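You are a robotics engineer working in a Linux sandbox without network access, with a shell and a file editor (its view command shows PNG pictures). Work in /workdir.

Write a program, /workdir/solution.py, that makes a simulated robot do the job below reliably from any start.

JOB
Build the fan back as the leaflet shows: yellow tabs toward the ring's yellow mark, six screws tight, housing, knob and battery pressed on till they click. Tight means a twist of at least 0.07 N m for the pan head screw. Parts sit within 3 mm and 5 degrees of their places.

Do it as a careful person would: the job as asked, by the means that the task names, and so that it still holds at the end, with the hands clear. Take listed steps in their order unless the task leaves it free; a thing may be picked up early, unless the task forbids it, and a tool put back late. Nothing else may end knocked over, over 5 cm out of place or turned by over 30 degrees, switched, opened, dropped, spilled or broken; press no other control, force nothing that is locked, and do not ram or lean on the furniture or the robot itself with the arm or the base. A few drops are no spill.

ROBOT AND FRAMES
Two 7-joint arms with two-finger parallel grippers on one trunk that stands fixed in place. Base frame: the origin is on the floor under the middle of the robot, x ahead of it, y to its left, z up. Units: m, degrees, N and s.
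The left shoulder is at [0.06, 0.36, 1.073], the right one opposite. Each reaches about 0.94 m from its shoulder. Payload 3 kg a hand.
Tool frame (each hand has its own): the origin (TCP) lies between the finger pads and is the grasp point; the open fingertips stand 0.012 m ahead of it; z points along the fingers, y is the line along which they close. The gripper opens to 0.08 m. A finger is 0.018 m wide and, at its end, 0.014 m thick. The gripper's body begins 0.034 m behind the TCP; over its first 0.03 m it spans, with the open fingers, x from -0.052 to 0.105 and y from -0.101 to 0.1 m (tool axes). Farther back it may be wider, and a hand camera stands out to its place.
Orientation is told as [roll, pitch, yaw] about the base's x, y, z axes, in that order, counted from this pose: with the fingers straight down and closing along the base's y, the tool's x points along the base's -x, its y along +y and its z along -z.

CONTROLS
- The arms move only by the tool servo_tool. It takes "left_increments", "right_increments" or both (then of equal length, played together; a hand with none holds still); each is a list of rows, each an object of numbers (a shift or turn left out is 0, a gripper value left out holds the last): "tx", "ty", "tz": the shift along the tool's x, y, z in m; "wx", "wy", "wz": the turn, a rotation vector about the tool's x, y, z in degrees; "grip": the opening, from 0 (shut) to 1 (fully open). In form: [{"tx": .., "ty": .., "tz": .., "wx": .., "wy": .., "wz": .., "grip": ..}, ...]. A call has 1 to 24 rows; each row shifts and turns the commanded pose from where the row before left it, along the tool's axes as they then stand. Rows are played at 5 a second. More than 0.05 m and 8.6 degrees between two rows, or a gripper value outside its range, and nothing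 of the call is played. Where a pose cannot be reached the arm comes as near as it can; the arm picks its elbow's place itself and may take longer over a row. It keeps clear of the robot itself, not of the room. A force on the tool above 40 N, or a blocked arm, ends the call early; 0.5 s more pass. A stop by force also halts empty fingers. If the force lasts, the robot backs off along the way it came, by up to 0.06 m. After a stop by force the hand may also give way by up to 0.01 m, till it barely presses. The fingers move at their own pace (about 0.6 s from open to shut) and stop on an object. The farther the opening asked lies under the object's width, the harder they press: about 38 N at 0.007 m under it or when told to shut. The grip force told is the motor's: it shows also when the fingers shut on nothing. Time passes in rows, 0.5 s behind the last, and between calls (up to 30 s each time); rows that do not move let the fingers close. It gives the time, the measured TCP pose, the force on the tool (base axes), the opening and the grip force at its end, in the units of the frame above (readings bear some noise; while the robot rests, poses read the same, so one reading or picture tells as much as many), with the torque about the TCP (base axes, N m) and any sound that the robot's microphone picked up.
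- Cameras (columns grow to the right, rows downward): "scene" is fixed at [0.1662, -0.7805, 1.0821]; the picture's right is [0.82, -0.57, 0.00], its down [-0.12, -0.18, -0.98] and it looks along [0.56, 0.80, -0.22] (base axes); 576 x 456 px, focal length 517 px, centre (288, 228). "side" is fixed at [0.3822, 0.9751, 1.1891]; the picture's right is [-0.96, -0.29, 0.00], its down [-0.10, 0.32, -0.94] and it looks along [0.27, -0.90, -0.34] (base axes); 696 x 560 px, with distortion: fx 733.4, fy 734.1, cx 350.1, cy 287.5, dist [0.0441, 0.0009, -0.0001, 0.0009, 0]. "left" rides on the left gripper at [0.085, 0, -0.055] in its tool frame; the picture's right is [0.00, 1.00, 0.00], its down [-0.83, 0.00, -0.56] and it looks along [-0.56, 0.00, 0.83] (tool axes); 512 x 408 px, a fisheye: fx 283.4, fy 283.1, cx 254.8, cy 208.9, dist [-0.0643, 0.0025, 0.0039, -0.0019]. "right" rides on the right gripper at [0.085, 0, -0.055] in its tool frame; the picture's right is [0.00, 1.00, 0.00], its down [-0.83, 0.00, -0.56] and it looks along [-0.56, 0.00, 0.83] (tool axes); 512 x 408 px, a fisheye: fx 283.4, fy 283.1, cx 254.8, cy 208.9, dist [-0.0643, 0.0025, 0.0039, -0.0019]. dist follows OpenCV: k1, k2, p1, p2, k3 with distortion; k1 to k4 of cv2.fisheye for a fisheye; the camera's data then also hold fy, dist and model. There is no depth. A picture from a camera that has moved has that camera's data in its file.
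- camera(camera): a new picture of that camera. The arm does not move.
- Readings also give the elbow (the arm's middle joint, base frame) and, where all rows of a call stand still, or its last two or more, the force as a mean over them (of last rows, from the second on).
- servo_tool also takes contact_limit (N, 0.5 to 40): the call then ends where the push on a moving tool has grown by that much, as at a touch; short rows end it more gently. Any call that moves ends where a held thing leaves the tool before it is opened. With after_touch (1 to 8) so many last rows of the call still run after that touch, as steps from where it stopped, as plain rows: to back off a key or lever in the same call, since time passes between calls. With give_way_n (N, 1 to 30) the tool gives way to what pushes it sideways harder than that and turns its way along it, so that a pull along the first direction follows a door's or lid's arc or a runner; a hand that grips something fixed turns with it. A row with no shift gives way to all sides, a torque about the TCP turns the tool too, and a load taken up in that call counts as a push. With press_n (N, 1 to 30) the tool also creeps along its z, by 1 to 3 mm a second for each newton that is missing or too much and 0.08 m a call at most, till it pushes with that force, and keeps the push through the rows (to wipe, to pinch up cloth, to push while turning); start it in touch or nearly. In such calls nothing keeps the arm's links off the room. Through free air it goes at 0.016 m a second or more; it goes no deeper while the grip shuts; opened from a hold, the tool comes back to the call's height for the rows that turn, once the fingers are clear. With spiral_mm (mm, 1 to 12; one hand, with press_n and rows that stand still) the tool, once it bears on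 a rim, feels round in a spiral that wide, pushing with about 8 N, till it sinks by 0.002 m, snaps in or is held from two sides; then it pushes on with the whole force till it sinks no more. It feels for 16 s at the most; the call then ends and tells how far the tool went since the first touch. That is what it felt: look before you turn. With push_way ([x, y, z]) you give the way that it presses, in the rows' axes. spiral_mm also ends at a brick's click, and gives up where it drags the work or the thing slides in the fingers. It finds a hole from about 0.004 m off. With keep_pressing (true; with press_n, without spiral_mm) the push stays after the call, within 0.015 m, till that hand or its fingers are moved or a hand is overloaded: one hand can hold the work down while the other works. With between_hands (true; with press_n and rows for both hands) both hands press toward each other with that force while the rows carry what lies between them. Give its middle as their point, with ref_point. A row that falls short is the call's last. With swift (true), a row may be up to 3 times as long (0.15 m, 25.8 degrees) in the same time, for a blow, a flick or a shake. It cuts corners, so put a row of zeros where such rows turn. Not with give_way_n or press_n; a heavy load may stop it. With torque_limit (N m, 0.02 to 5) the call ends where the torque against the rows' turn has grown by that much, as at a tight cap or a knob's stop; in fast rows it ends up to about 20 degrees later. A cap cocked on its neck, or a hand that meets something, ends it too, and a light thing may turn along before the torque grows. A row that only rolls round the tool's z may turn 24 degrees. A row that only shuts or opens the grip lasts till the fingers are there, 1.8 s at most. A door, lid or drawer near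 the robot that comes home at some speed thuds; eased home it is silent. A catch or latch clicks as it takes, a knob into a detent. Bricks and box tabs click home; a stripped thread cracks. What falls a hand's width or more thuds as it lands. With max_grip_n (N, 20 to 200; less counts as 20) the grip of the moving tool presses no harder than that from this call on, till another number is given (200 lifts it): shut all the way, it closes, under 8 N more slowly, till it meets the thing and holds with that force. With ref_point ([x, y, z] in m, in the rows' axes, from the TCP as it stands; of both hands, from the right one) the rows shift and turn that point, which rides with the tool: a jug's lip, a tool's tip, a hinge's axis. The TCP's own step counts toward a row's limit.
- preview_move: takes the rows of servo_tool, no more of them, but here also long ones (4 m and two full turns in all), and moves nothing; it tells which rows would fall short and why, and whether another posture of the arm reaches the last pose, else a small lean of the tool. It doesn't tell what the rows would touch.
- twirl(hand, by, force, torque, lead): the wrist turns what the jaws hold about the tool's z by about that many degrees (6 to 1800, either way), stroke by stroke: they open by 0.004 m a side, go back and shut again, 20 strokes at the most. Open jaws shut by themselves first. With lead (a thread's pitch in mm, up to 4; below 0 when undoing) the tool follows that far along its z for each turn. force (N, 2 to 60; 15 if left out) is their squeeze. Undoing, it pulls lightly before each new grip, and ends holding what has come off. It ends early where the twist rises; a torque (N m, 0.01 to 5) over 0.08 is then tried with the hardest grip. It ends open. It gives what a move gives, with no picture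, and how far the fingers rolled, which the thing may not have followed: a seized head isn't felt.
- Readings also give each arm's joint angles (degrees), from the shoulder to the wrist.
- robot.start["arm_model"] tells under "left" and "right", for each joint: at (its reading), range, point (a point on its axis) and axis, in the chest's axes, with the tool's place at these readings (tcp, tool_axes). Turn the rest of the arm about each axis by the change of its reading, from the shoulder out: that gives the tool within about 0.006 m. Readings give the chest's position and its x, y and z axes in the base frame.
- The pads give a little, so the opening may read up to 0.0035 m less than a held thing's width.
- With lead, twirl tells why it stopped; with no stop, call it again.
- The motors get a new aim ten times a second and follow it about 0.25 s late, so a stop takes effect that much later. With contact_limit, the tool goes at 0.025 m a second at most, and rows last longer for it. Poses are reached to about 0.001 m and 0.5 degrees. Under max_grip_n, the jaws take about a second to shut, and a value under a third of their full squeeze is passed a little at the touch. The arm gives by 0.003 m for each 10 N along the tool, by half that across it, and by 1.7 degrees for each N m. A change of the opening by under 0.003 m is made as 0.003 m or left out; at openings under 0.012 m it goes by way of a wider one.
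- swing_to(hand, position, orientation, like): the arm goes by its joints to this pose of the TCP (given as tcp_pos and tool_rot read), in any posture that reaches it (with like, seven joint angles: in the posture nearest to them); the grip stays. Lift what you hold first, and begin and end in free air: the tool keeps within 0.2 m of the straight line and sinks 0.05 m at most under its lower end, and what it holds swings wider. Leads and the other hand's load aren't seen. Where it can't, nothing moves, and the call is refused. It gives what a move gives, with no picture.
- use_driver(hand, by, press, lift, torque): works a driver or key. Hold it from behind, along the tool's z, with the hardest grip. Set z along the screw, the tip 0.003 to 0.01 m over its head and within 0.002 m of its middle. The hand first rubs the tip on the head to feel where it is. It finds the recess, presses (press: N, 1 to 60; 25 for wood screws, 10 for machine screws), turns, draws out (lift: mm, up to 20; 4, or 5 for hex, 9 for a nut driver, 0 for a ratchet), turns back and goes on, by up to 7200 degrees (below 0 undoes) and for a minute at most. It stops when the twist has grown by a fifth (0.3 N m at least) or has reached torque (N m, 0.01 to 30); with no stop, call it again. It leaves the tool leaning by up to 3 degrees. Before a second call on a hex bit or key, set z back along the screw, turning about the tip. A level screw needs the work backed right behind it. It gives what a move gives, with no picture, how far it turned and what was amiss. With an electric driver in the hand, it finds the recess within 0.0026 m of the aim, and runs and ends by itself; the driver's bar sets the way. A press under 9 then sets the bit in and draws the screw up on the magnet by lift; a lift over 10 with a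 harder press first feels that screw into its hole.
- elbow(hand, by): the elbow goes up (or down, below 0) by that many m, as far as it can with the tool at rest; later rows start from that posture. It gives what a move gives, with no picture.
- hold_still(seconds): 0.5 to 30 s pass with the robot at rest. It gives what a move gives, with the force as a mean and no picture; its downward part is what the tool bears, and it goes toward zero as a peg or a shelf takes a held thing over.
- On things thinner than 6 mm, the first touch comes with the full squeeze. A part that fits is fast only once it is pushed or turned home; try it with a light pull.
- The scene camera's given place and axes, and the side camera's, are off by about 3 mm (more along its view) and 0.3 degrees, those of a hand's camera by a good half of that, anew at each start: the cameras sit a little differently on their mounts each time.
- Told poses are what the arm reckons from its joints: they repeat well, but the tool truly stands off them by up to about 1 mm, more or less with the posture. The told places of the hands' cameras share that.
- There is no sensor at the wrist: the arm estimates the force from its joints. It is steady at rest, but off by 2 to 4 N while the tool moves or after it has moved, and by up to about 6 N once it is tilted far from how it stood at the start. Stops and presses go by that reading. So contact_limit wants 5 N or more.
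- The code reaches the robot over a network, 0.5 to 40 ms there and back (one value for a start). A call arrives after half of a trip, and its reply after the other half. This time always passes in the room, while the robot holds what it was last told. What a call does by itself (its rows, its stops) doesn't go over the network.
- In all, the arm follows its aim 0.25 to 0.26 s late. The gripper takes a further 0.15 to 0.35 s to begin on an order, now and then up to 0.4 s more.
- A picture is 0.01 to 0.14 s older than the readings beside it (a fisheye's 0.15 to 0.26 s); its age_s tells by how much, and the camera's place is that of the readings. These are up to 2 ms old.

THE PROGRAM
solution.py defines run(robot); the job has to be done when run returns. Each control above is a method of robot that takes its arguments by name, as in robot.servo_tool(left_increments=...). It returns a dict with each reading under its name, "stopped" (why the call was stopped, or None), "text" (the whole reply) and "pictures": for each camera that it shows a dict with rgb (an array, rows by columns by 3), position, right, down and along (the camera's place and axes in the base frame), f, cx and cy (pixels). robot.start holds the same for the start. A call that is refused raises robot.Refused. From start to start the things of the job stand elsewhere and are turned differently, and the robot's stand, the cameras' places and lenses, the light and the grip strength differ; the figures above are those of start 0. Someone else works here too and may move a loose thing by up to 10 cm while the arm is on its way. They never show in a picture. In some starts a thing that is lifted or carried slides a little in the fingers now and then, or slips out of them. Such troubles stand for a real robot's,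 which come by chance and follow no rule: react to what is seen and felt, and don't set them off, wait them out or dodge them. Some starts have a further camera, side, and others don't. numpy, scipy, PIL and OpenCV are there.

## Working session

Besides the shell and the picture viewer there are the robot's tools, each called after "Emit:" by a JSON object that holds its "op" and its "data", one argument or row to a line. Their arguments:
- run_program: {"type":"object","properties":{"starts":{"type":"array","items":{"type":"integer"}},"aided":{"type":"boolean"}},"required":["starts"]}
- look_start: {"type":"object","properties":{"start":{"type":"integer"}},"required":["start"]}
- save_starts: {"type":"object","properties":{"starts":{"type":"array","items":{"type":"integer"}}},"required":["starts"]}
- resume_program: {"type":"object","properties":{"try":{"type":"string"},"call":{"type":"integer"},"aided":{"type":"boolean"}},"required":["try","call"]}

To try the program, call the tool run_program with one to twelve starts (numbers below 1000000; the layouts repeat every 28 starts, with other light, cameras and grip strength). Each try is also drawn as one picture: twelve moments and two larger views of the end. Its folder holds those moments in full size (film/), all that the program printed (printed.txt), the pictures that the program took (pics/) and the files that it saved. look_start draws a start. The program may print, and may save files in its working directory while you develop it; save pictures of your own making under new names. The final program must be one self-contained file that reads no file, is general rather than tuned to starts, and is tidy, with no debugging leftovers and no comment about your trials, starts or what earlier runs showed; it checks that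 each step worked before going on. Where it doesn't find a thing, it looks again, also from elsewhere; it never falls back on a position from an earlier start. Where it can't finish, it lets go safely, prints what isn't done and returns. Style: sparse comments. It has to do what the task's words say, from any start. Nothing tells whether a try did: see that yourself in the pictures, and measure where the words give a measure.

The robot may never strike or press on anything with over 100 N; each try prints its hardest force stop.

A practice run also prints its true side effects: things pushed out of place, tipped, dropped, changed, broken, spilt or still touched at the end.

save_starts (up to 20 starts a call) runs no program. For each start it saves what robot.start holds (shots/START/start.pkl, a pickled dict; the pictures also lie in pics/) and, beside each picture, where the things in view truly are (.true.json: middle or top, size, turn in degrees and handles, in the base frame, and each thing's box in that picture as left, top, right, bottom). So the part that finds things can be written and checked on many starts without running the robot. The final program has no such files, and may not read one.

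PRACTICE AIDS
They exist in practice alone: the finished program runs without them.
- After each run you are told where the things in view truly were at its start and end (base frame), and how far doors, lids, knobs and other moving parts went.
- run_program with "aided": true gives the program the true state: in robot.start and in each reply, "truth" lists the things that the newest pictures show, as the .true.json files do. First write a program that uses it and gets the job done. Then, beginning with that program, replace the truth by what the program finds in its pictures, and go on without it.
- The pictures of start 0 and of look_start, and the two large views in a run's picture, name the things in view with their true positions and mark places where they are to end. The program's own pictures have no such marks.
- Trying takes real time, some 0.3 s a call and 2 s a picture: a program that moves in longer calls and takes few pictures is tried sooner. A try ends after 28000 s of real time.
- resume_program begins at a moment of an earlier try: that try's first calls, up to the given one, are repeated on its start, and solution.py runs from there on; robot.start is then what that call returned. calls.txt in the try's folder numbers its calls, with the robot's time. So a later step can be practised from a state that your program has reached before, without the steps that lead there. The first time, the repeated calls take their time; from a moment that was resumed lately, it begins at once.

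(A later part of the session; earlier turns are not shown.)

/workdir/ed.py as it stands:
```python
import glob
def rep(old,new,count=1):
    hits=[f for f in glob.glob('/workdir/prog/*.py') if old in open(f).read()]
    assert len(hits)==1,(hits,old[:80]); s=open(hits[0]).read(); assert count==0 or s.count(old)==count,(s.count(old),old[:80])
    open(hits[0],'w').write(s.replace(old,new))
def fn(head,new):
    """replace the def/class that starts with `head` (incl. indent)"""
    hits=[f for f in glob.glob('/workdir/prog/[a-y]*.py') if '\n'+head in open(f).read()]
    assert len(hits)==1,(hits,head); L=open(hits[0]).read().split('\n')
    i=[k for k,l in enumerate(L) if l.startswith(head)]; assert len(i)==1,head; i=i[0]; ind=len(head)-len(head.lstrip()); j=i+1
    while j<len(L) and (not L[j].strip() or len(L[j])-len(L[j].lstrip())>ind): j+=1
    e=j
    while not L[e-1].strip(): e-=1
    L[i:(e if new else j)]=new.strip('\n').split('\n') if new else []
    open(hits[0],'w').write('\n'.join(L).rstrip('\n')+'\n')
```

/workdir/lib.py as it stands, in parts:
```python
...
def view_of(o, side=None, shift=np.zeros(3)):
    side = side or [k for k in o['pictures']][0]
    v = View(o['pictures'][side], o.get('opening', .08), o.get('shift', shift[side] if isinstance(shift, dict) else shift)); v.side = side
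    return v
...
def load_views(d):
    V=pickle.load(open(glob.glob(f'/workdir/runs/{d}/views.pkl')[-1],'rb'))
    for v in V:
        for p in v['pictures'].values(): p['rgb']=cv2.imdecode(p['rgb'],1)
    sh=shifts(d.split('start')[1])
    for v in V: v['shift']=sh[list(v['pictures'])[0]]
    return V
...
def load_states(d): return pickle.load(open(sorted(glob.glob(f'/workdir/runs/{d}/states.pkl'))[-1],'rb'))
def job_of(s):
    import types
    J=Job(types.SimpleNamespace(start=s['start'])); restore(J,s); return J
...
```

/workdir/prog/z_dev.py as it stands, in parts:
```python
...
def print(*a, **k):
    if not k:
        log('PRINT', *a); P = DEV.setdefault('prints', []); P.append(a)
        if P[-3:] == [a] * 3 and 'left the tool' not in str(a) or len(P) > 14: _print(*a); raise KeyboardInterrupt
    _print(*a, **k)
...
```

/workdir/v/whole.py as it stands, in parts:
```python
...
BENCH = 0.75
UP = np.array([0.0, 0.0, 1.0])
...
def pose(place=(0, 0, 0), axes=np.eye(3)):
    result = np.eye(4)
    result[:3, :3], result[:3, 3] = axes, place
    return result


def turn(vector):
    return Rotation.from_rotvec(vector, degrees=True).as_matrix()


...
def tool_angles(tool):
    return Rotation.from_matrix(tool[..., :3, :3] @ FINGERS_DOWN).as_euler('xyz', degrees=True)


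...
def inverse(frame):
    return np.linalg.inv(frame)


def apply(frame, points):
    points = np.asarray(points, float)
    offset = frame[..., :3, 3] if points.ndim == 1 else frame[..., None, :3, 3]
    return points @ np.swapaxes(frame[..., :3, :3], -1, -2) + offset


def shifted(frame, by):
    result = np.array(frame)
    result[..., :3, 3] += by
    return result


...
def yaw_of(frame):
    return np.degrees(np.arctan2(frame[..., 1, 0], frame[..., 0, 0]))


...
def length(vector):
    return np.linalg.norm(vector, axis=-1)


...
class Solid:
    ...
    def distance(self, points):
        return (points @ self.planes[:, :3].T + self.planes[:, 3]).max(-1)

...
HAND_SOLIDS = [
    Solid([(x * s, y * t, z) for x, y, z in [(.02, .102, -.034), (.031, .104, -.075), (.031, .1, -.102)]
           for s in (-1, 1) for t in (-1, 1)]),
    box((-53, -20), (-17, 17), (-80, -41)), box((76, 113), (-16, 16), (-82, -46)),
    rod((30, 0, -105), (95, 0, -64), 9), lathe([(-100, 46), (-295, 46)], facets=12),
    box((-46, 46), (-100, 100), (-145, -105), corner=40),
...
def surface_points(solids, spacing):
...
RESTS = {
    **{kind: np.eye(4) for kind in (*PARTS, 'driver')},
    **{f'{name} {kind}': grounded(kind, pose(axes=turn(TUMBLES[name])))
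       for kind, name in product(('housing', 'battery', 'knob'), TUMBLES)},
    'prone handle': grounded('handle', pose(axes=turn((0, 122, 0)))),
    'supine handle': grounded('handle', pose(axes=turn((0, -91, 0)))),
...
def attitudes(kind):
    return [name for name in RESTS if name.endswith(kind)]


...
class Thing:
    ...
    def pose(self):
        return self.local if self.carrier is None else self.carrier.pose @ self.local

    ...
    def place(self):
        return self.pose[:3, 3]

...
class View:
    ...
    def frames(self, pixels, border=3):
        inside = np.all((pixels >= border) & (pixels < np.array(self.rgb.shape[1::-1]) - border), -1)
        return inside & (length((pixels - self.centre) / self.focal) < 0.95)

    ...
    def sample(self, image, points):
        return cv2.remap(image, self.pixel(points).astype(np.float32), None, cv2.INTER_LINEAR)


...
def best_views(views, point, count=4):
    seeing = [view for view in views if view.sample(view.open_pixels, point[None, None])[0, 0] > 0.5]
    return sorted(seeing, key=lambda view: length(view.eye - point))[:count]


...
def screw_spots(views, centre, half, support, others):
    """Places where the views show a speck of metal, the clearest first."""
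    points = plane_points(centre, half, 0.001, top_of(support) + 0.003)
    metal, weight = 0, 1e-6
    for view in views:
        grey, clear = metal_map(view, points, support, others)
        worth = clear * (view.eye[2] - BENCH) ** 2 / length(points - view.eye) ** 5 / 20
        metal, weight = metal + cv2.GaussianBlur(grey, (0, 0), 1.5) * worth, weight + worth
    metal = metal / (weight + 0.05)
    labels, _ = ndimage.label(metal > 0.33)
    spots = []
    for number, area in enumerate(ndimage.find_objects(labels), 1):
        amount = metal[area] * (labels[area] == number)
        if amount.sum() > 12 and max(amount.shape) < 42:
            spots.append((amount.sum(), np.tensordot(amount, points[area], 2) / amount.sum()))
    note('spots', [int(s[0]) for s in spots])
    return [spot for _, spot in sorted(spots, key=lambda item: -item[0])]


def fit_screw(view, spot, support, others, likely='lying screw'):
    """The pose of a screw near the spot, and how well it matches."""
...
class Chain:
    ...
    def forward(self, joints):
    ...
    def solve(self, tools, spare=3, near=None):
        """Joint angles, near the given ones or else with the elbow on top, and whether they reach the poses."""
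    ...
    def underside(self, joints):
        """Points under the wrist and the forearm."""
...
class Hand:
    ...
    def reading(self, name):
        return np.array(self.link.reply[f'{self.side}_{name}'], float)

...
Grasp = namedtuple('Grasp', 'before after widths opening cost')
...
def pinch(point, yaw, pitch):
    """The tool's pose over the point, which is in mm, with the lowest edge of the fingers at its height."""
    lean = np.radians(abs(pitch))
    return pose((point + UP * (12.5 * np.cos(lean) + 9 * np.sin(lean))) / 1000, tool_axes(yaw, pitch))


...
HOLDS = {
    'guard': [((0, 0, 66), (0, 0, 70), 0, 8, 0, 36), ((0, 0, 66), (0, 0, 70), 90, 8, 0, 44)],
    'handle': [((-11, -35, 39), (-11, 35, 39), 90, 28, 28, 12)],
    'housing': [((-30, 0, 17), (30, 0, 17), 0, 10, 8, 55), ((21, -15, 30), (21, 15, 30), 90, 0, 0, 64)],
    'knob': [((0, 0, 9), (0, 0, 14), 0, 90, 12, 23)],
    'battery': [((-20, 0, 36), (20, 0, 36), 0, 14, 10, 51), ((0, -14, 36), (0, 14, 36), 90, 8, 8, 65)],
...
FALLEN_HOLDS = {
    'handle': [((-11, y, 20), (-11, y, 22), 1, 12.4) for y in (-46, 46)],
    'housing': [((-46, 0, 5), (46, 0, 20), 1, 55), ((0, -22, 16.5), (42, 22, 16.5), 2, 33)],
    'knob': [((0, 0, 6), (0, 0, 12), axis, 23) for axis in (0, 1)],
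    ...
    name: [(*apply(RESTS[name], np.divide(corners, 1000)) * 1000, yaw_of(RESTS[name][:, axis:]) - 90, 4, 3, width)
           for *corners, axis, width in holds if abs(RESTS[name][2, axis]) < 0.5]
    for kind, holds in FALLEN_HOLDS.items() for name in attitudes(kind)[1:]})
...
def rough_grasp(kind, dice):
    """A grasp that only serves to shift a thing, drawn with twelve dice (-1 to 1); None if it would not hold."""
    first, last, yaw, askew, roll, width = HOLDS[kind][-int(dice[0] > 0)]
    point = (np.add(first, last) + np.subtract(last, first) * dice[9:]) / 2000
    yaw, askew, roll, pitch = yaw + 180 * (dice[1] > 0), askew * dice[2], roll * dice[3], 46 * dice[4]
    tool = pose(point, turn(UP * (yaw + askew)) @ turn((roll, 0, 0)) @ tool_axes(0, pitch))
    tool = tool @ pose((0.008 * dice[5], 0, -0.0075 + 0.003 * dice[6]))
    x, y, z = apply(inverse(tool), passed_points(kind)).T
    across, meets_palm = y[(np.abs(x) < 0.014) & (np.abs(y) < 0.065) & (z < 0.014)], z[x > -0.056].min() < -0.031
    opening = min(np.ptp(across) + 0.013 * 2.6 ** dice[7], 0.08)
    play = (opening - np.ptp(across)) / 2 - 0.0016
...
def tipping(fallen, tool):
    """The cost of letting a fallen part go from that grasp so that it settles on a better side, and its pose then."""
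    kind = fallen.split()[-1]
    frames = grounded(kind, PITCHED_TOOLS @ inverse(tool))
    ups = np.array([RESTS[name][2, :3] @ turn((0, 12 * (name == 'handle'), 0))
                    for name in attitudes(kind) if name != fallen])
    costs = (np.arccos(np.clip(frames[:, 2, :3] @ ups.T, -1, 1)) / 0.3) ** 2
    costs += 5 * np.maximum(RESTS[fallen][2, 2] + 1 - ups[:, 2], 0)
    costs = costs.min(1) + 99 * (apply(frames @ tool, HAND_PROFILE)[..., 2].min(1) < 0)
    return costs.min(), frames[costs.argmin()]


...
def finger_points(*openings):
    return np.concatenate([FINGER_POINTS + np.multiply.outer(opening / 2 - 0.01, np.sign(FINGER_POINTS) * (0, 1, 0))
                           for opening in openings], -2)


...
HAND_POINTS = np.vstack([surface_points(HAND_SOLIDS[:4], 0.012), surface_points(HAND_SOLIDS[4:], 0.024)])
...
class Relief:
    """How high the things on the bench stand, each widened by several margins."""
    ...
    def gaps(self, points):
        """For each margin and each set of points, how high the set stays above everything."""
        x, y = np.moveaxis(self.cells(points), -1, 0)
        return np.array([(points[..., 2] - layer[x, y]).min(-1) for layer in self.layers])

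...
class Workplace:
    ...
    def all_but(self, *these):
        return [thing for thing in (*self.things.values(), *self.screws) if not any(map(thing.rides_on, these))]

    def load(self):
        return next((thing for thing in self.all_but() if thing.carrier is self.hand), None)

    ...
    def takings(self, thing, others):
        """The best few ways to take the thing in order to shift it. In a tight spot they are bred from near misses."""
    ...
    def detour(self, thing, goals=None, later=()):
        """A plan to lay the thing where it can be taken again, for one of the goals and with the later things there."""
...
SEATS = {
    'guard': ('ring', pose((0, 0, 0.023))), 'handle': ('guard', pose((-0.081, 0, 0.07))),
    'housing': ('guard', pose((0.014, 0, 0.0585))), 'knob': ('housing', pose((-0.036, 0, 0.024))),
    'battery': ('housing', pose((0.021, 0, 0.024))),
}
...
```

View /workdir/v/a.png

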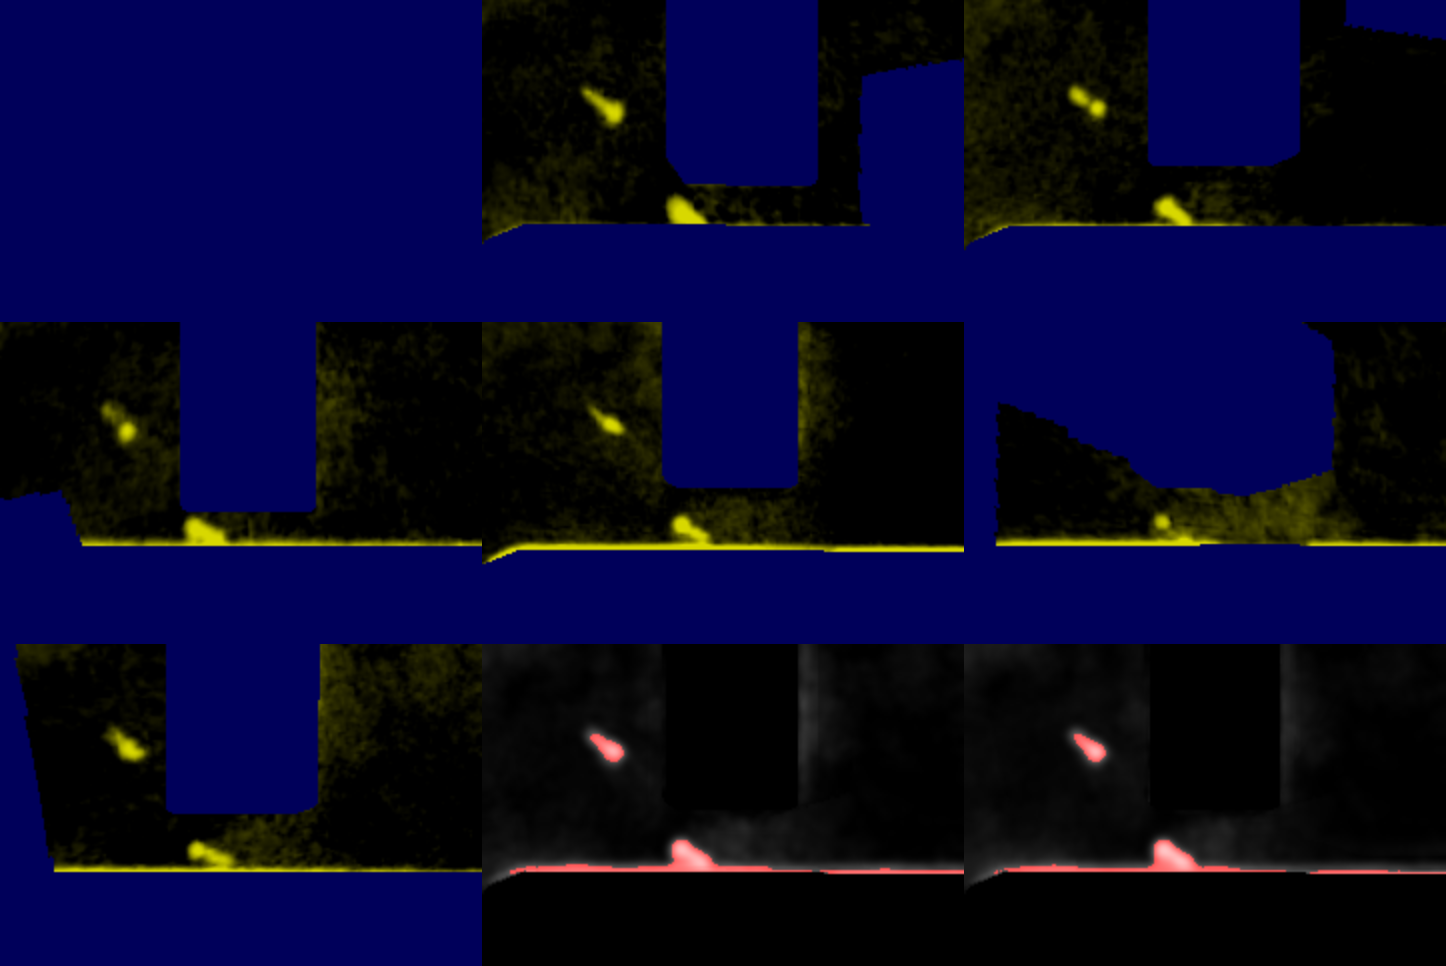

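```bash
cd /workdir && export OMP_NUM_THREADS=1 OPENBLAS_NUM_THREADS=1 && python3 - <<'E'
from ed import *
rep("""    labels, _ = ndimage.label(metal > 0.33)
    spots = []
""","""    labels, _ = ndimage.label(metal > 0.33)
    sprawling = np.array([False] + [max(metal[area].shape) > 30 for area in ndimage.find_objects(labels)])[labels]
    labels, _ = ndimage.label(np.where(sprawling, ndimage.binary_opening(sprawling, np.ones((6, 6))), labels))
    spots = []
""")
E
cat > t83.py <<'E'
from lib import *
V=load_views('056_start388'); S=load_states('056_start388'); J=job_of(S['states'][0]); J.screws=[]
views=[view_of(V[i]) for i in range(8,16)]
sp=screw_spots(views,J['jig'].place[:2],(.35,.65),None,J.all_but())
for s in sp: print(s.round(3),[round(fit_screw(v,s,None,J.all_but())[1],2) for v in best_views(views,s)])
p=np.array([.605,-.214,.753])
for i in (27,20,21):
    f,s=fit_screw(view_of(V[i]),p,None,J.all_but()); print(i,round(s,2),apply(f,(0,0,.009)).round(4),np.degrees(np.arctan2(f[1,2],f[0,2])).round())
for i in range(28,78):
    v=view_of(V[i])
    if length(v.eye-p)<.22 and v.sample(v.open_pixels,p[None,None])[0,0]>.5:
        f,s=fit_screw(v,p,None,J.all_but())
        if f is not None: print(i,(v.eye-p).round(2),round(s,2),apply(f,(0,0,.009)).round(4),np.degrees(np.arctan2(f[1,2],f[0,2])).round())
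E
(ulimit -v 3500000; python3 t83.py)
```

```text
[ 0.604 -0.213  0.753] [np.float64(0.51), np.float64(0.72), np.float64(0.59), np.float64(0.63)]
[ 0.715 -0.367  0.753] [np.float64(0.88), np.float64(0.93), np.float64(0.92), np.float64(0.93)]
[ 0.563 -0.268  0.753] [np.float64(0.91), np.float64(0.91), np.float64(0.91), np.float64(0.91)]
[ 0.627 -0.376  0.753] [np.float64(0.92), np.float64(0.87), np.float64(0.9), np.float64(0.89)]
[ 0.466 -0.183  0.753] [np.float64(0.93), np.float64(0.86), np.float64(0.94), np.float64(0.87)]
[ 0.525 -0.353  0.753] [np.float64(0.93), np.float64(0.92), np.float64(0.86), np.float64(0.91)]
[ 0.6   -0.503  0.753] [np.float64(0.75), 0.0, 0.0, np.float64(0.59)]
[ 0.813 -0.188  0.753] [np.float64(0.66), np.float64(0.64), np.float64(0.62), np.float64(0.7)]
27 0.91 [ 0.6055 -0.2132  0.7535] -148.0
20 0.74 [ 0.6053 -0.2139  0.7535] -145.0
21 0.69 [ 0.6043 -0.2138  0.7535] 34.0
28 [-0.08 -0.12  0.16] 0.94 [ 0.6039 -0.2119  0.7535] -153.0
31 [ 0.04 -0.02  0.14] 0.95 [ 0.6039 -0.2125  0.7535] -147.0
33 [ 0.06 -0.14  0.14] 0.85 [ 0.6038 -0.2127  0.7535] -157.0
34 [ 0.06 -0.14  0.15] 0.88 [ 0.6036 -0.2129  0.7535] -155.0
36 [-0.07 -0.07  0.16] 0.95 [ 0.6045 -0.2124  0.7535] -150.0
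40 [-0.06 -0.1   0.16] 0.93 [ 0.6045 -0.2124  0.7535] -150.0
41 [-0.06 -0.1   0.16] 0.85 [ 0.6053 -0.2136  0.7535] -148.0
42 [-0.08 -0.04  0.14] 0.9 [ 0.6045 -0.2129  0.7535] -147.0
43 [-0.08 -0.04  0.15] 0.9 [ 0.6055 -0.2123  0.7535] -147.0
45 [-0.08 -0.02  0.16] 0.93 [ 0.6052 -0.2123  0.7535] -147.0
46 [-0.07 -0.1   0.16] 0.94 [ 0.6037 -0.2118  0.7535] -153.0
52 [-0.1  -0.1   0.15] 0.92 [ 0.6041 -0.2121  0.7535] -153.0
54 [-0.06 -0.11  0.15] 0.92 [ 0.6041 -0.2129  0.7535] -150.0
56 [ 0.07 -0.09  0.16] 0.74 [ 0.6036 -0.2142  0.7535] -147.0
58 [ 0.04 -0.13  0.16] 0.91 [ 0.6035 -0.2123  0.7535] -156.0
77 [-0.06 -0.1   0.15] 0.93 [ 0.6035 -0.2123  0.7535] -152.0
```

```bash
cd /workdir && export OMP_NUM_THREADS=1 OPENBLAS_NUM_THREADS=1 && cat > t84.py <<'E'
from lib import *
d,name=sys.argv[1:3]
V=pickle.load(open(f'runs/{d}/views.pkl','rb')); last=None
for i,o in enumerate(V):
    for t in o['truth']:
        if name in t['name']:
            k=(tuple(np.round(t['centre'],3)),t.get('yaw'),t.get('tilt'))
            if k!=last: print(i,[float(x) for x in k[0]],k[1:],'prev seen',locals().get('pi'))
            last=k; pi=i
E
python3 t84.py 056_start373 handle; grep -n "find handle" runs/056_start373/log.txt | head -4; cat pv.py; python3 pv.py 056_start373 36,41,42,48,49,50
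```

```text
0 [0.901, -0.204, 0.773] (-93.0, 0) prev seen None
42 [0.956, -0.271, 0.768] (103.0, 91) prev seen 41
13:73 85   find handle [[0.75, 0.66], [0.55, 0.37], [0.48, 0.32]]
70:313 471   find handle [[0.75, 0.66], [0.57, 0.38], [0.49, 0.32]]
109:503 757   find handle [[0.49, 0.32], [0.39, 0.32], [0.45, 0.31], [0.3, 0.31]]
145:719 1038   find handle [[0.4, 0.32], [0.37, 0.32], [0.45, 0.32], [0.41, 0.32]]
# pv.py RUN view,view,... [cols] [scale]: whole pictures
from lib import *
V=load_views(sys.argv[1]); ims=[]
s=float(sys.argv[4]) if len(sys.argv)>4 else 1
for k in map(int,sys.argv[2].split(',')):
    v=view_of(V[k]); im=(255*(v.rgb[:,:,::-1]/255)**.75).astype(np.uint8).copy()
    im=cv2.resize(im,None,fx=s,fy=s,interpolation=cv2.INTER_AREA)
    cv2.putText(im,str(k),(3,14),0,.5,(255,0,255),1); ims.append(im)
tile(ims,int(sys.argv[3]) if len(sys.argv)>3 else 2)
```

View /workdir/v/a.png

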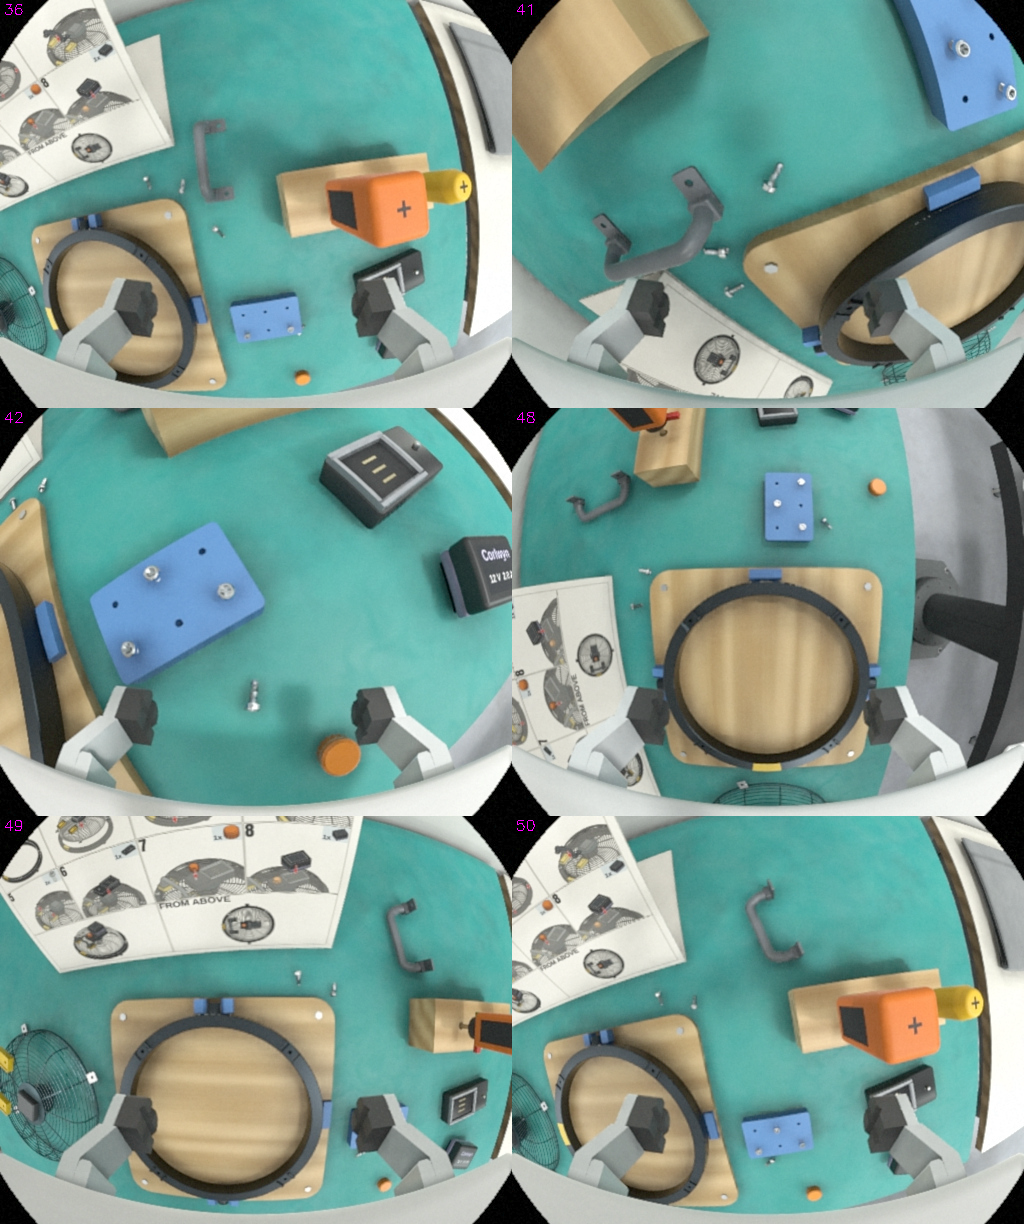

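```bash
cd /workdir && export OMP_NUM_THREADS=1 OPENBLAS_NUM_THREADS=1 && sed -n 386,404p runs/056_start373/calls.txt | cut -c1-330; grep -n "HAND_SOLIDS" -A12 prog/a_geom.py | head -50; grep -n "'handle'" -A8 prog/a_geom.py | head -40
```

```text
386 611.9 s servo_tool
387 612.6 s servo_tool
388 612.6 s camera
389 614.2 s servo_tool
390 615.0 s servo_tool
391 618.0 s servo_tool
392 619.6 s servo_tool
393 621.1 s servo_tool
394 621.8 s servo_tool
395 622.9 s servo_tool
396 624.4 s servo_tool
397 625.4 s servo_tool
398 626.8 s swing_to
399 628.2 s swing_to
400 629.6 s swing_to
401 631.8 s servo_tool
402 633.3 s servo_tool
403 635.0 s servo_tool
404 636.1 s servo_tool
244:HAND_SOLIDS = [
245-    Solid([(x * s, y * t, z) for x, y, z in [(.02, .102, -.034), (.031, .104, -.075), (.031, .1, -.102)]
246-           for s in (-1, 1) for t in (-1, 1)]),
247-    box((-53, -20), (-17, 17), (-80, -41)), box((76, 113), (-16, 16), (-82, -46)),
248-    rod((30, 0, -105), (95, 0, -64), 9), lathe([(-100, 46), (-295, 46)], facets=12),
249-    box((-46, 46), (-100, 100), (-145, -105), corner=40),
250-]
251-
252-
253-def surface_points(solids, spacing):
254-    points = []
255-    for solid in solids:
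256-        for a, b, c in solid.points[ConvexHull(solid.points).simplices]:
222:    'handle': [*handle_half(1), *handle_half(-1), rod((-11, -34.5, 40), (-11, 34.5, 40), 6.2, ANY)],
223-    'housing': [box((-53.5, 53.5), (-27.5, 27.5), (0, 24), ANY, 4), box((-36.5, 8.5), (-18.5, 18.5), (-.4, -.3), DARK),
224-                lathe([(24.4, 3), (31, 3), (33, 1.5)], LIGHT, (-36, 0), 12),
225-                *(box(x, (-25, 25), (24.4, 33), ANY) for x in ((-11, -6.5), (48.5, 53))),
226-                *(box((-11, 53), y, (24.4, 33), ANY) for y in ((-25, -20.5), (20.5, 25))),
227-                *(box((13, 29), (y - 1.3, y + 1.3), (24.4, 24.6), LIGHT) for y in (-10, 0, 10))],
228-    'knob': [lathe([(0, 11.6), (17, 11.6)], WARM), bore(0, 0, -.6, 3.3)],
229-    'battery': [box((-27, 27), (-20, 20), (0, 8), ANY), box((-32.5, 32.5), (-25.5, 25.5), (8, 18), ANY, 4),
230-                box((-31, 31), (-24, 24), (18, 43.5), ANY, 4)],
--
299:PARTS = ('guard', 'housing', 'battery', 'handle', 'knob')
300-TUMBLES = {'inverted': (180, 0, 0), 'left': (-90, 0, 0), 'right': (90, 0, 0),
301-           'prone': (0, 90, 0), 'supine': (0, -90, 0)}
302-RESTS = {
303-    **{kind: np.eye(4) for kind in (*PARTS, 'driver')},
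304-    **{f'{name} {kind}': grounded(kind, pose(axes=turn(TUMBLES[name])))
305-       for kind, name in product(('housing', 'battery', 'knob'), TUMBLES)},
306:    'prone handle': grounded('handle', pose(axes=turn((0, 122, 0)))),
307:    'supine handle': grounded('handle', pose(axes=turn((0, -91, 0)))),
308-    'lying screw': lying_screw(0), 'standing screw': standing_screw(0), 'inverted screw': inverted_screw(0),
309-}
310-
311-
312-def attitudes(kind):
313-    return [name for name in RESTS if name.endswith(kind)]
314-
315-
```

```bash
cd /workdir && export OMP_NUM_THREADS=1 OPENBLAS_NUM_THREADS=1 && ls runs/056_start373 && cat build.py && ls exp && cat exp/$(ls -t exp | head -1) | head -40
```

```text
calls.txt
film
film.png
log.txt
pics
printed.txt
solution.py
states.pkl
views.pkl
"""build.py final | dev [stop=STEP] [resume=RUNDIR:CALL]"""
import sys, glob, re, pickle, base64, zlib
src=''.join(open(f).read() for f in sorted(glob.glob('/workdir/prog/[a-y]_*.py')))
o=dict(a.split('=') for a in sys.argv[2:])
if sys.argv[1]=='final':
    src=''.join(l for l in src.splitlines(True) if not l.lstrip().startswith('note('))
else:
    res=None
    if 'resume' in o:
        d,c=o['resume'].split(':'); s=[s for s in pickle.load(open(glob.glob(f'/workdir/runs/{d}/states.pkl')[0],'rb'))['states'] if s['calls']==int(c)][0]
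        res=base64.b64encode(zlib.compress(pickle.dumps(s))).decode()
    src+=f'\nSTOP={o.get("stop")!r}\nRESUME={res!r}\n'+open('/workdir/prog/z_dev.py').read()
if 'exp' in o: src+=open('/workdir/exp/'+o['exp']+'.py').read()
compile(src,'s','exec'); open('/workdir/solution.py','w').write(src); print(len(src.splitlines()),'lines')
drops.py
onguard.py
probe.py
swing.py
tight.py
tumble.py

def build(self):
    guard, driver = self['guard'], self['driver']
    def tell(tag):
        T = [t for t in self.link.reply['truth'] if t['name'] == 'pan head screw']; G = [t['yaw'] for t in self.link.reply['truth'] if 'guard' in t['name']]
        t = min(T, key=lambda t: length(t['centre'] - apply(guard.pose, hole)))
        log('T', tag, t['yaw'], G, 'hand %.1f' % tool_angles(self.hand.pose)[2], 'Tz %.2f' % self.hand.reading('wrist_torque')[2], err(driver)[0].split(',')[-1] if tag in ('click', 'again') else '')
    def draw(J):
        hand = J.hand; tip = driver.place
        tell('click'); hand.lift(.006)
        for n in range(back // 2):
            hand.follow(swivelled(hand.aim, tip, UP * 2)); tell('b')
        if back == 0:
            for n in range(4): J.link.call('hold_still', seconds=10); tell('h')
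        else:
            hand.follow(swivelled(hand.aim, tip, -UP * 2)); tell('f')
        hand.follow(*(shifted(swivelled(hand.aim, tip, UP * (step % 2 * 2)), UP * 0.0025 * step) for step in range(1, 9))); tell('out')
        log('T', [t['centre'] for t in self.link.reply['truth'] if 'guard' in t['name']])
        for n in range(3): J.link.call('hold_still', seconds=20); tell('w')
    Job.draw_out = draw
    for hole, back in zip(sorted(self.seated), (30, 16, 12)):
        self.tighten(hole)
Job.build = build
```

```bash
cd /workdir && export OMP_NUM_THREADS=1 OPENBLAS_NUM_THREADS=1 && cat > t85.py <<'E'
from lib import *
S=load_states('056_start373'); E={e['view']:e for e in S['events']}
J=job_of(E[41]); g=Grasp(*E[42]['hands']['right'][2]); tool=E[41]['frame']@g.before
print(tool[:3,3].round(4),tool_angles(tool).round(1),g.opening,g.cost, J['handle'].place, yaw_of(J['handle'].pose))
R=Relief([J['handle']],0)
print('gaps',R.gaps(apply(tool,HAND_POINTS)).round(4))
P=apply(inverse(J['handle'].pose),apply(tool,surface_points(HAND_SOLIDS[:1],.003)))
print('dist',min(s.distance(P).min() for s in J['handle'].solids))
h=J.hand; print('look',h.aim[:3,3].round(3),tool_angles(h.aim).round())
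goal=E[42]['things'][E[42]['index']][1]@g.after; goal=shifted(goal,UP*.058)
h.aim=shifted(tool,UP*.02); J.link.reply['right_joint angles']=h.chain.solve(h.aim[None],0,h.reading('joint angles'))[0][0]
pts=np.vstack([HAND_POINTS,finger_points(.008)])
route=Relief(J.all_but(),BENCH+.037).route(h,goal,pts)
for t,q in route: print(t[:3,3].round(3),tool_angles(t).round(),q.round())
q=np.linspace(route[0][1],route[1][1],30); T=h.chain.forward(q)[0]
print((R.gaps(apply(T,pts))[[0,3]]*1000).round()[:,:12])
E
python3 t85.py
```

```text
[ 0.8079 -0.193   0.7642] [-1.9 -5.6 62. ] 0.023122746506958128 1.3098448627631092 [ 0.90068972 -0.20297779  0.75      ] -92.21148130207766
gaps [0.0341 0.0209 0.0105 0.0054]
dist 0.011222025224988556
look [ 0.808 -0.193  0.842] [-2. -6. 62.]
[ 0.808 -0.193  0.816] [-2. -6. 62.] [ 12.  55.   0.  73.   4.  47. -53.]
[ 0.604 -0.248  0.821] [  0.  -6. 150.] [  11.   26.   -0.  123.    6.   36. -144.]
[[ 86.  97.  99.  98.  92.  87.  84.  68.  62.  65.  77. 102.]
 [ 38.  54.  58.  59.  59.  59.  60.  60.  60.  60.  60.  63.]]
```

```bash
cd /workdir && cat > solution.py <<'E'
def run(robot):
    print([(t['centre'], t.get('yaw'), t.get('tilt')) for t in robot.start['truth'] if 'handle' in t['name']], robot.start['right_tcp_pos'], robot.start['right_contact_force'], robot.start['right_width'])
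E
```

```text
(no output)
```

Emit:
{"op": "resume_program", "data": {
  "try": "056_start373",
  "call": 395,
  "aided": true
}}

```text
start 373: the program ran to its end; ended at 623 s after 0 calls; force stops 0; side effects: fb screw5 is still touched; picture: runs/057_start373/film.png
truly, at the start (base frame, m): domed wire guard middle [0.701, 0.322, 0.787], turned -114.0 degrees; short carry handle middle [0.901, -0.204, 0.773], turned -93.0 degrees; pan head screw middle [0.804, -0.231, 0.754], turned 95.0 degrees; pan head screw middle [0.598, -0.163, 0.753], turned -111.0 degrees; pan head screw middle [0.888, -0.107, 0.754], turned -173.0 degrees; pan head screw middle [0.565, -0.201, 0.754], turned 66.0 degrees; control housing middle [0.693, -0.424, 0.766], turned 99.0 degrees; ribbed speed knob middle [0.549, -0.274, 0.758], turned 90.0 degrees; small battery middle [0.583, -0.434, 0.772], turned -109.0 degrees; rim ring middle [0.705, 0.0, 0.778], turned -90.0 degrees; electric cross screwdriver middle [0.829, -0.333, 0.909], turned -90.0 degrees; way bar (green end pushed in: it drives in; red: o middle [0.824, -0.333, 0.858], slid to 0.005 (shut -0.005, open 0.005); cross screwdriver middle [0.83, -0.416, 0.851], turned -90.0 degrees; electric cross screwdriver shaft middle [0.83, -0.333, 0.805], turned to -0.0 degrees (shut 0.0, open 360.0)
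truly, at the end (base frame, m): domed wire guard middle [0.701, 0.322, 0.787], turned -114.0 degrees; short carry handle middle [0.956, -0.271, 0.768], turned 103.0 degrees; pan head screw middle [0.874, -0.156, 0.753], turned -69.0 degrees; pan head screw middle [0.69, -0.235, 0.771], turned 167.0 degrees; pan head screw middle [0.888, -0.107, 0.754], turned -173.0 degrees; pan head screw middle [0.806, -0.196, 0.754], turned -125.0 degrees; pan head screw middle [0.66, -0.205, 0.771], turned -74.0 degrees; control housing middle [0.693, -0.424, 0.766], turned 99.0 degrees; ribbed speed knob middle [0.549, -0.274, 0.758], turned 90.0 degrees; small battery middle [0.583, -0.434, 0.772], turned -109.0 degrees; electric cross screwdriver shaft middle [0.83, -0.333, 0.805], turned to -0.0 degrees (shut 0.0, open 360.0); way bar (green end pushed in: it drives in; red: o middle [0.824, -0.333, 0.858], slid to 0.005 (shut -0.005, open 0.005); electric cross screwdriver middle [0.829, -0.333, 0.909], turned -90.0 degrees; rim ring middle [0.705, 0.0, 0.778], turned -90.0 degrees; cross screwdriver middle [0.83, -0.416, 0.851], turned -90.0 degrees; leaflet middle [1.018, 0.06, 0.883], turned -88.0 degrees
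truly, parts that move: way bar (green end pushed in: it drives in; red: o slides from -5 (shut) to 5 (open) mm: 5 at the start, 5 to 5 on the way, 5 at the end; electric cross screwdriver shaft turns from 0 (shut) to 360 (open) degrees: -0 at the start, -0 to -0 on the way, -0 at the end
[([0.956, -0.271, 0.768], 103.0, 91)] [0.8073, -0.1935, 0.7638] [-0.2, 1.7, 1.1] 0.008
```

Emit:
{"op": "resume_program", "data": {
  "try": "056_start373",
  "call": 391,
  "aided": true
}}

```text
start 373: the program ran to its end; ended at 618 s after 0 calls; force stops 0; side effects: none; picture: runs/058_start373/film.png
truly, at the start (base frame, m): domed wire guard middle [0.701, 0.322, 0.787], turned -114.0 degrees; short carry handle middle [0.901, -0.204, 0.773], turned -93.0 degrees; pan head screw middle [0.804, -0.231, 0.754], turned 95.0 degrees; pan head screw middle [0.598, -0.163, 0.753], turned -111.0 degrees; pan head screw middle [0.888, -0.107, 0.754], turned -173.0 degrees; pan head screw middle [0.565, -0.201, 0.754], turned 66.0 degrees; control housing middle [0.693, -0.424, 0.766], turned 99.0 degrees; ribbed speed knob middle [0.549, -0.274, 0.758], turned 90.0 degrees; small battery middle [0.583, -0.434, 0.772], turned -109.0 degrees; rim ring middle [0.705, 0.0, 0.778], turned -90.0 degrees; electric cross screwdriver middle [0.829, -0.333, 0.909], turned -90.0 degrees; way bar (green end pushed in: it drives in; red: o middle [0.824, -0.333, 0.858], slid to 0.005 (shut -0.005, open 0.005); cross screwdriver middle [0.83, -0.416, 0.851], turned -90.0 degrees; electric cross screwdriver shaft middle [0.83, -0.333, 0.805], turned to -0.0 degrees (shut 0.0, open 360.0)
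truly, at the end (base frame, m): domed wire guard middle [0.701, 0.322, 0.787], turned -114.0 degrees; short carry handle middle [0.956, -0.271, 0.768], turned 103.0 degrees; pan head screw middle [0.874, -0.156, 0.753], turned -69.0 degrees; pan head screw middle [0.69, -0.235, 0.771], turned 167.0 degrees; pan head screw middle [0.888, -0.107, 0.754], turned -173.0 degrees; pan head screw middle [0.806, -0.194, 0.754], turned -143.0 degrees; pan head screw middle [0.66, -0.205, 0.771], turned -74.0 degrees; control housing middle [0.693, -0.424, 0.766], turned 99.0 degrees; ribbed speed knob middle [0.549, -0.274, 0.758], turned 90.0 degrees; small battery middle [0.583, -0.434, 0.772], turned -109.0 degrees; electric cross screwdriver shaft middle [0.83, -0.333, 0.805], turned to -0.0 degrees (shut 0.0, open 360.0); way bar (green end pushed in: it drives in; red: o middle [0.824, -0.333, 0.858], slid to 0.005 (shut -0.005, open 0.005); electric cross screwdriver middle [0.829, -0.333, 0.909], turned -90.0 degrees; rim ring middle [0.705, 0.0, 0.778], turned -90.0 degrees; cross screwdriver middle [0.83, -0.416, 0.851], turned -90.0 degrees; leaflet middle [1.018, 0.06, 0.883], turned -88.0 degrees
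truly, parts that move: way bar (green end pushed in: it drives in; red: o slides from -5 (shut) to 5 (open) mm: 5 at the start, 5 to 5 on the way, 5 at the end; electric cross screwdriver shaft turns from 0 (shut) to 360 (open) degrees: -0 at the start, -0 to -0 on the way, -0 at the end
[([0.956, -0.271, 0.768], 103.0, 91)] [0.8077, -0.1934, 0.7782] [-0.3, 1.1, 0.2] 0.0236
```

```bash
cd /workdir && export OMP_NUM_THREADS=1 OPENBLAS_NUM_THREADS=1 && python3 - <<'E'
from ed import *
rep("""    'handle': [((-11, y, 20), (-11, y, 22), 1, 12.4) for y in (-46, 46)],
""","""    'handle': [((-11, y, 20), (-11, y, 22), 1, 12.4) for y in (-46, 46)] + [((-11, -25, 40), (-11, 25, 40), 2, 12.4)],
""")
rep("if abs(RESTS[name][2, axis]) < 0.5]","if abs(RESTS[name][2, axis]) < 0.6]")
rep("HOLDS[kind][-int(dice[0] > 0)]","HOLDS[kind][int((dice[0] + 1) / 2.01 * len(HOLDS[kind]))]")
rep("""    ups = np.array([RESTS[name][2, :3] @ turn((0, 12 * (name == 'handle'), 0))
                    for name in attitudes(kind) if name != fallen])
    costs = (np.arccos(np.clip(frames[:, 2, :3] @ ups.T, -1, 1)) / 0.3) ** 2
    costs += 5 * np.maximum(RESTS[fallen][2, 2] + 1 - ups[:, 2], 0)
""","""    ups = np.array([RESTS[name][2, :3] @ turn((0, 12 * (name == 'handle'), 0)) for name in attitudes(kind)])
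    costs = (np.arccos(np.clip(frames[:, 2, :3] @ ups.T, -1, 1)) / 0.3) ** 2
    costs += 5 * np.maximum(RESTS[fallen][2, 2] + 1 - ups[:, 2], 0) + 12 * np.equal(attitudes(kind), fallen)
""")
E
cat > t86.py <<'E'
from lib import *
S=load_states('056_start373'); J=job_of([s for s in S['states'] if s['calls']==1326][0]); h=J['handle']
print(h.attitude,h.place, {k:len(v) for k,v in HOLDS.items()})
t=time.time()
for p in J.takings(h,J.all_but(h)): print(round(p.cost,1), p.hand and p.hand.side, p.grasp and (tool_angles(h.pose@p.grasp.before).round(),(h.pose@p.grasp.before)[:3,3].round(3),round(p.grasp.cost,1)))
p=J.detour(h,(J['guard'].pose@SEATS['handle'][1])[None]); print(p.cost,p.goal, time.time()-t)
E
python3 t86.py; python3 -c "import numpy; print(numpy.__version__)"
```

```text
supine handle [ 0.96425861 -0.29590011  0.76817178] {'guard': 2, 'handle': 1, 'housing': 2, 'knob': 1, 'battery': 2, 'lying screw': 1, 'inverted screw': 1, 'prone handle': 3, 'supine handle': 3, 'inverted housing': 1, 'left housing': 1, 'right housing': 1, 'prone housing': 2, 'supine housing': 2, 'inverted knob': 2, 'left knob': 1, 'right knob': 1, 'prone knob': 1, 'supine knob': 1, 'inverted battery': 2, 'left battery': 2, 'right battery': 2, 'prone battery': 2, 'supine battery': 2}
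inf None None
inf right (array([ -3.,  29., -82.]), array([ 0.978, -0.266,  0.77 ]), np.float64(190.1))
inf right (array([ -1.,   7., 107.]), array([ 0.976, -0.269,  0.766]), np.float64(210.1))
inf right (array([  2.,  -2., 106.]), array([ 0.943, -0.273,  0.767]), np.float64(252.7))
inf right (array([  0., -22., -73.]), array([ 1.002, -0.268,  0.767]), np.float64(6.1))
inf right (array([ 2., -8., 99.]), array([ 1.009, -0.271,  0.767]), np.float64(22.9))
inf right (array([ -3.,  -0., 107.]), array([ 1.007, -0.268,  0.766]), np.float64(20.4))
inf right (array([-0.,  1., 15.]), array([ 0.951, -0.261,  0.766]), np.float64(19.5))
inf None 6.858536005020142
2.3.5
```

```bash
cd /workdir && export OMP_NUM_THREADS=1 OPENBLAS_NUM_THREADS=1 && cat >> t86.py <<'E'
def why(hand,relief,tools,opening):
    f=relief.gaps(apply(tools,finger_points(opening)))[0]>=-.0005; b=relief.gaps(apply(tools,HAND_POINTS))[0]>=.002
    q,r=hand.chain.solve(tools); r2=hand.chain.solve(shifted(tools,UP*.06))[1]; u=relief.gaps(hand.chain.underside(q))[3]>.01
    return np.select([~r,~r2,~f,~b,~u],['.',',','f','b','u'],'#')
R=Relief(J.all_but(h))
for yy in (-25,0,25):
  pt=apply(h.pose,np.array((-11,yy,40))/1000)*(1,1,0)*1000+UP*752; print(pt.round())
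  for pitch in (-46,-38,-30,-20,20,30,38,46):
    print('%4d'%pitch,''.join(why(J.hands['right'],R,np.array([pinch(pt,y,pitch) for y in range(0,360,10)]),.025)))
E
sed -i 's/^t=time.time()/t=time.time()\nif len(sys.argv)>1: J.takings=lambda *a:[NO_PLAN]/' t86.py; python3 t86.py 1 | tail -28
```

```text
inf None 0.10617589950561523
[ 931. -263.  752.]
 -46 bbbbb............................bbb
 -38 bbbb..............................bb
 -30 .b..................................
 -20 ....................................
  20 ....................................
  30 ...................b................
  38 ................bbbbb...............
  46 ...............bbbbbb...............
[ 955. -257.  752.]
 -46 ....................................
 -38 ....................................
 -30 ....................................
 -20 ....................................
  20 ....................................
  30 ....................................
  38 ....................................
  46 ....................................
[ 979. -251.  752.]
 -46 ....................................
 -38 ....................................
 -30 ....................................
 -20 ....................................
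  20 ....................................
  30 ....................................
  38 ....................................
  46 ....................................
```

```bash
cd /workdir && export OMP_NUM_THREADS=1 OPENBLAS_NUM_THREADS=1 && sed -n 1,60p prog/a_geom.py | grep -n "class\|import" ; sed -n 262,363p prog/a_geom.py
```

```text
2:from collections import namedtuple
3:from contextlib import suppress
4:from functools import cached_property, lru_cache
5:from itertools import islice, pairwise, product
7:import cv2
8:import numpy as np
9:from scipy import ndimage
10:from scipy.optimize import minimize
11:from scipy.spatial import ConvexHull
12:from scipy.spatial.transform import Rotation
19:class Setback(Exception):
23:class NoGrasp(Setback):
27:class NoRoom(Setback):
31:class Refusal(Setback):
35:class GiveUp(Exception):


def radius_of(solids):
    return max(length(solid.points[:, :2]).max() for solid in solids)


def middle_of(kind):
    points = np.vstack([solid.points for solid in SHAPES[kind]])
    return (points.min(0) + points.max(0)) / 2


@lru_cache
def shape_points(kind):
    return surface_points(SHAPES[kind], 0.012)


def grounded(kind, frames):
    """The poses shifted so that the thing's middle is over the origin and its lowest point at height 0."""
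    frames = shifted(frames, -apply(frames, middle_of(kind)))
    return shifted(frames, -apply(frames, shape_points(kind)).min(-2) * UP)


# A screw's frame has its origin at the tip. `foot` is the point under its head on what bears it.

def lying_screw(foot, heading=0.0):
    return flat(foot + UP * 0.0041, heading) @ pose(axes=turn((0, -79.1, 0))) @ pose((0, 0, -0.012))


def standing_screw(foot):
    return pose(foot - UP * 0.008)


def inverted_screw(foot):
    return pose(foot + UP * 0.018, turn((180, 0, 0)))


# The attitudes that things can rest in.
PARTS = ('guard', 'housing', 'battery', 'handle', 'knob')
TUMBLES = {'inverted': (180, 0, 0), 'left': (-90, 0, 0), 'right': (90, 0, 0),
           'prone': (0, 90, 0), 'supine': (0, -90, 0)}
RESTS = {
    **{kind: np.eye(4) for kind in (*PARTS, 'driver')},
    **{f'{name} {kind}': grounded(kind, pose(axes=turn(TUMBLES[name])))
       for kind, name in product(('housing', 'battery', 'knob'), TUMBLES)},
    'prone handle': grounded('handle', pose(axes=turn((0, 122, 0)))),
    'supine handle': grounded('handle', pose(axes=turn((0, -91, 0)))),
    'lying screw': lying_screw(0), 'standing screw': standing_screw(0), 'inverted screw': inverted_screw(0),
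}


def attitudes(kind):
    return [name for name in RESTS if name.endswith(kind)]


def attitude(kind, frame):
    return max(attitudes(kind), key=lambda name: RESTS[name][2, :3] @ frame[2, :3])


def settled(kind, frame):
    """The pose made level if it is about that of a part lying flat on the mat."""
    rest = RESTS[attitude(kind, frame)]
    ground = frame @ inverse(rest)
    return levelled(ground, BENCH) @ rest if ground[2, 3] < BENCH + 0.004 else frame


NOWHERE = pose((9, 9, 0))


class Thing:
    """Something on the bench. With a carrier (a hand or another thing), `local` is its pose in that."""

    def __init__(self, kind, local=NOWHERE, solids=None):
        self.kind, self.local, self.carrier = kind, local, None
        self.solids = SHAPES[kind] if solids is None else solids

    @property
    def pose(self):
        return self.local if self.carrier is None else self.carrier.pose @ self.local

    @property
    def place(self):
        return self.pose[:3, 3]

    @property
    def attitude(self):
        return attitude(self.kind, self.pose)

    @property
    def fallen(self):
        return self.kind in PARTS and self.attitude != self.kind

    @property
    def lost(self):
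        return self.local is NOWHERE

    def put(self, frame, carrier=None):
        self.local, self.carrier = frame if carrier is None else inverse(carrier.pose) @ frame, carrier

    def rides_on(self, other):
        if isinstance(self.carrier, Thing) and self.carrier.rides_on(other):
            return True
        return other is not None and other in (self, self.carrier)
```

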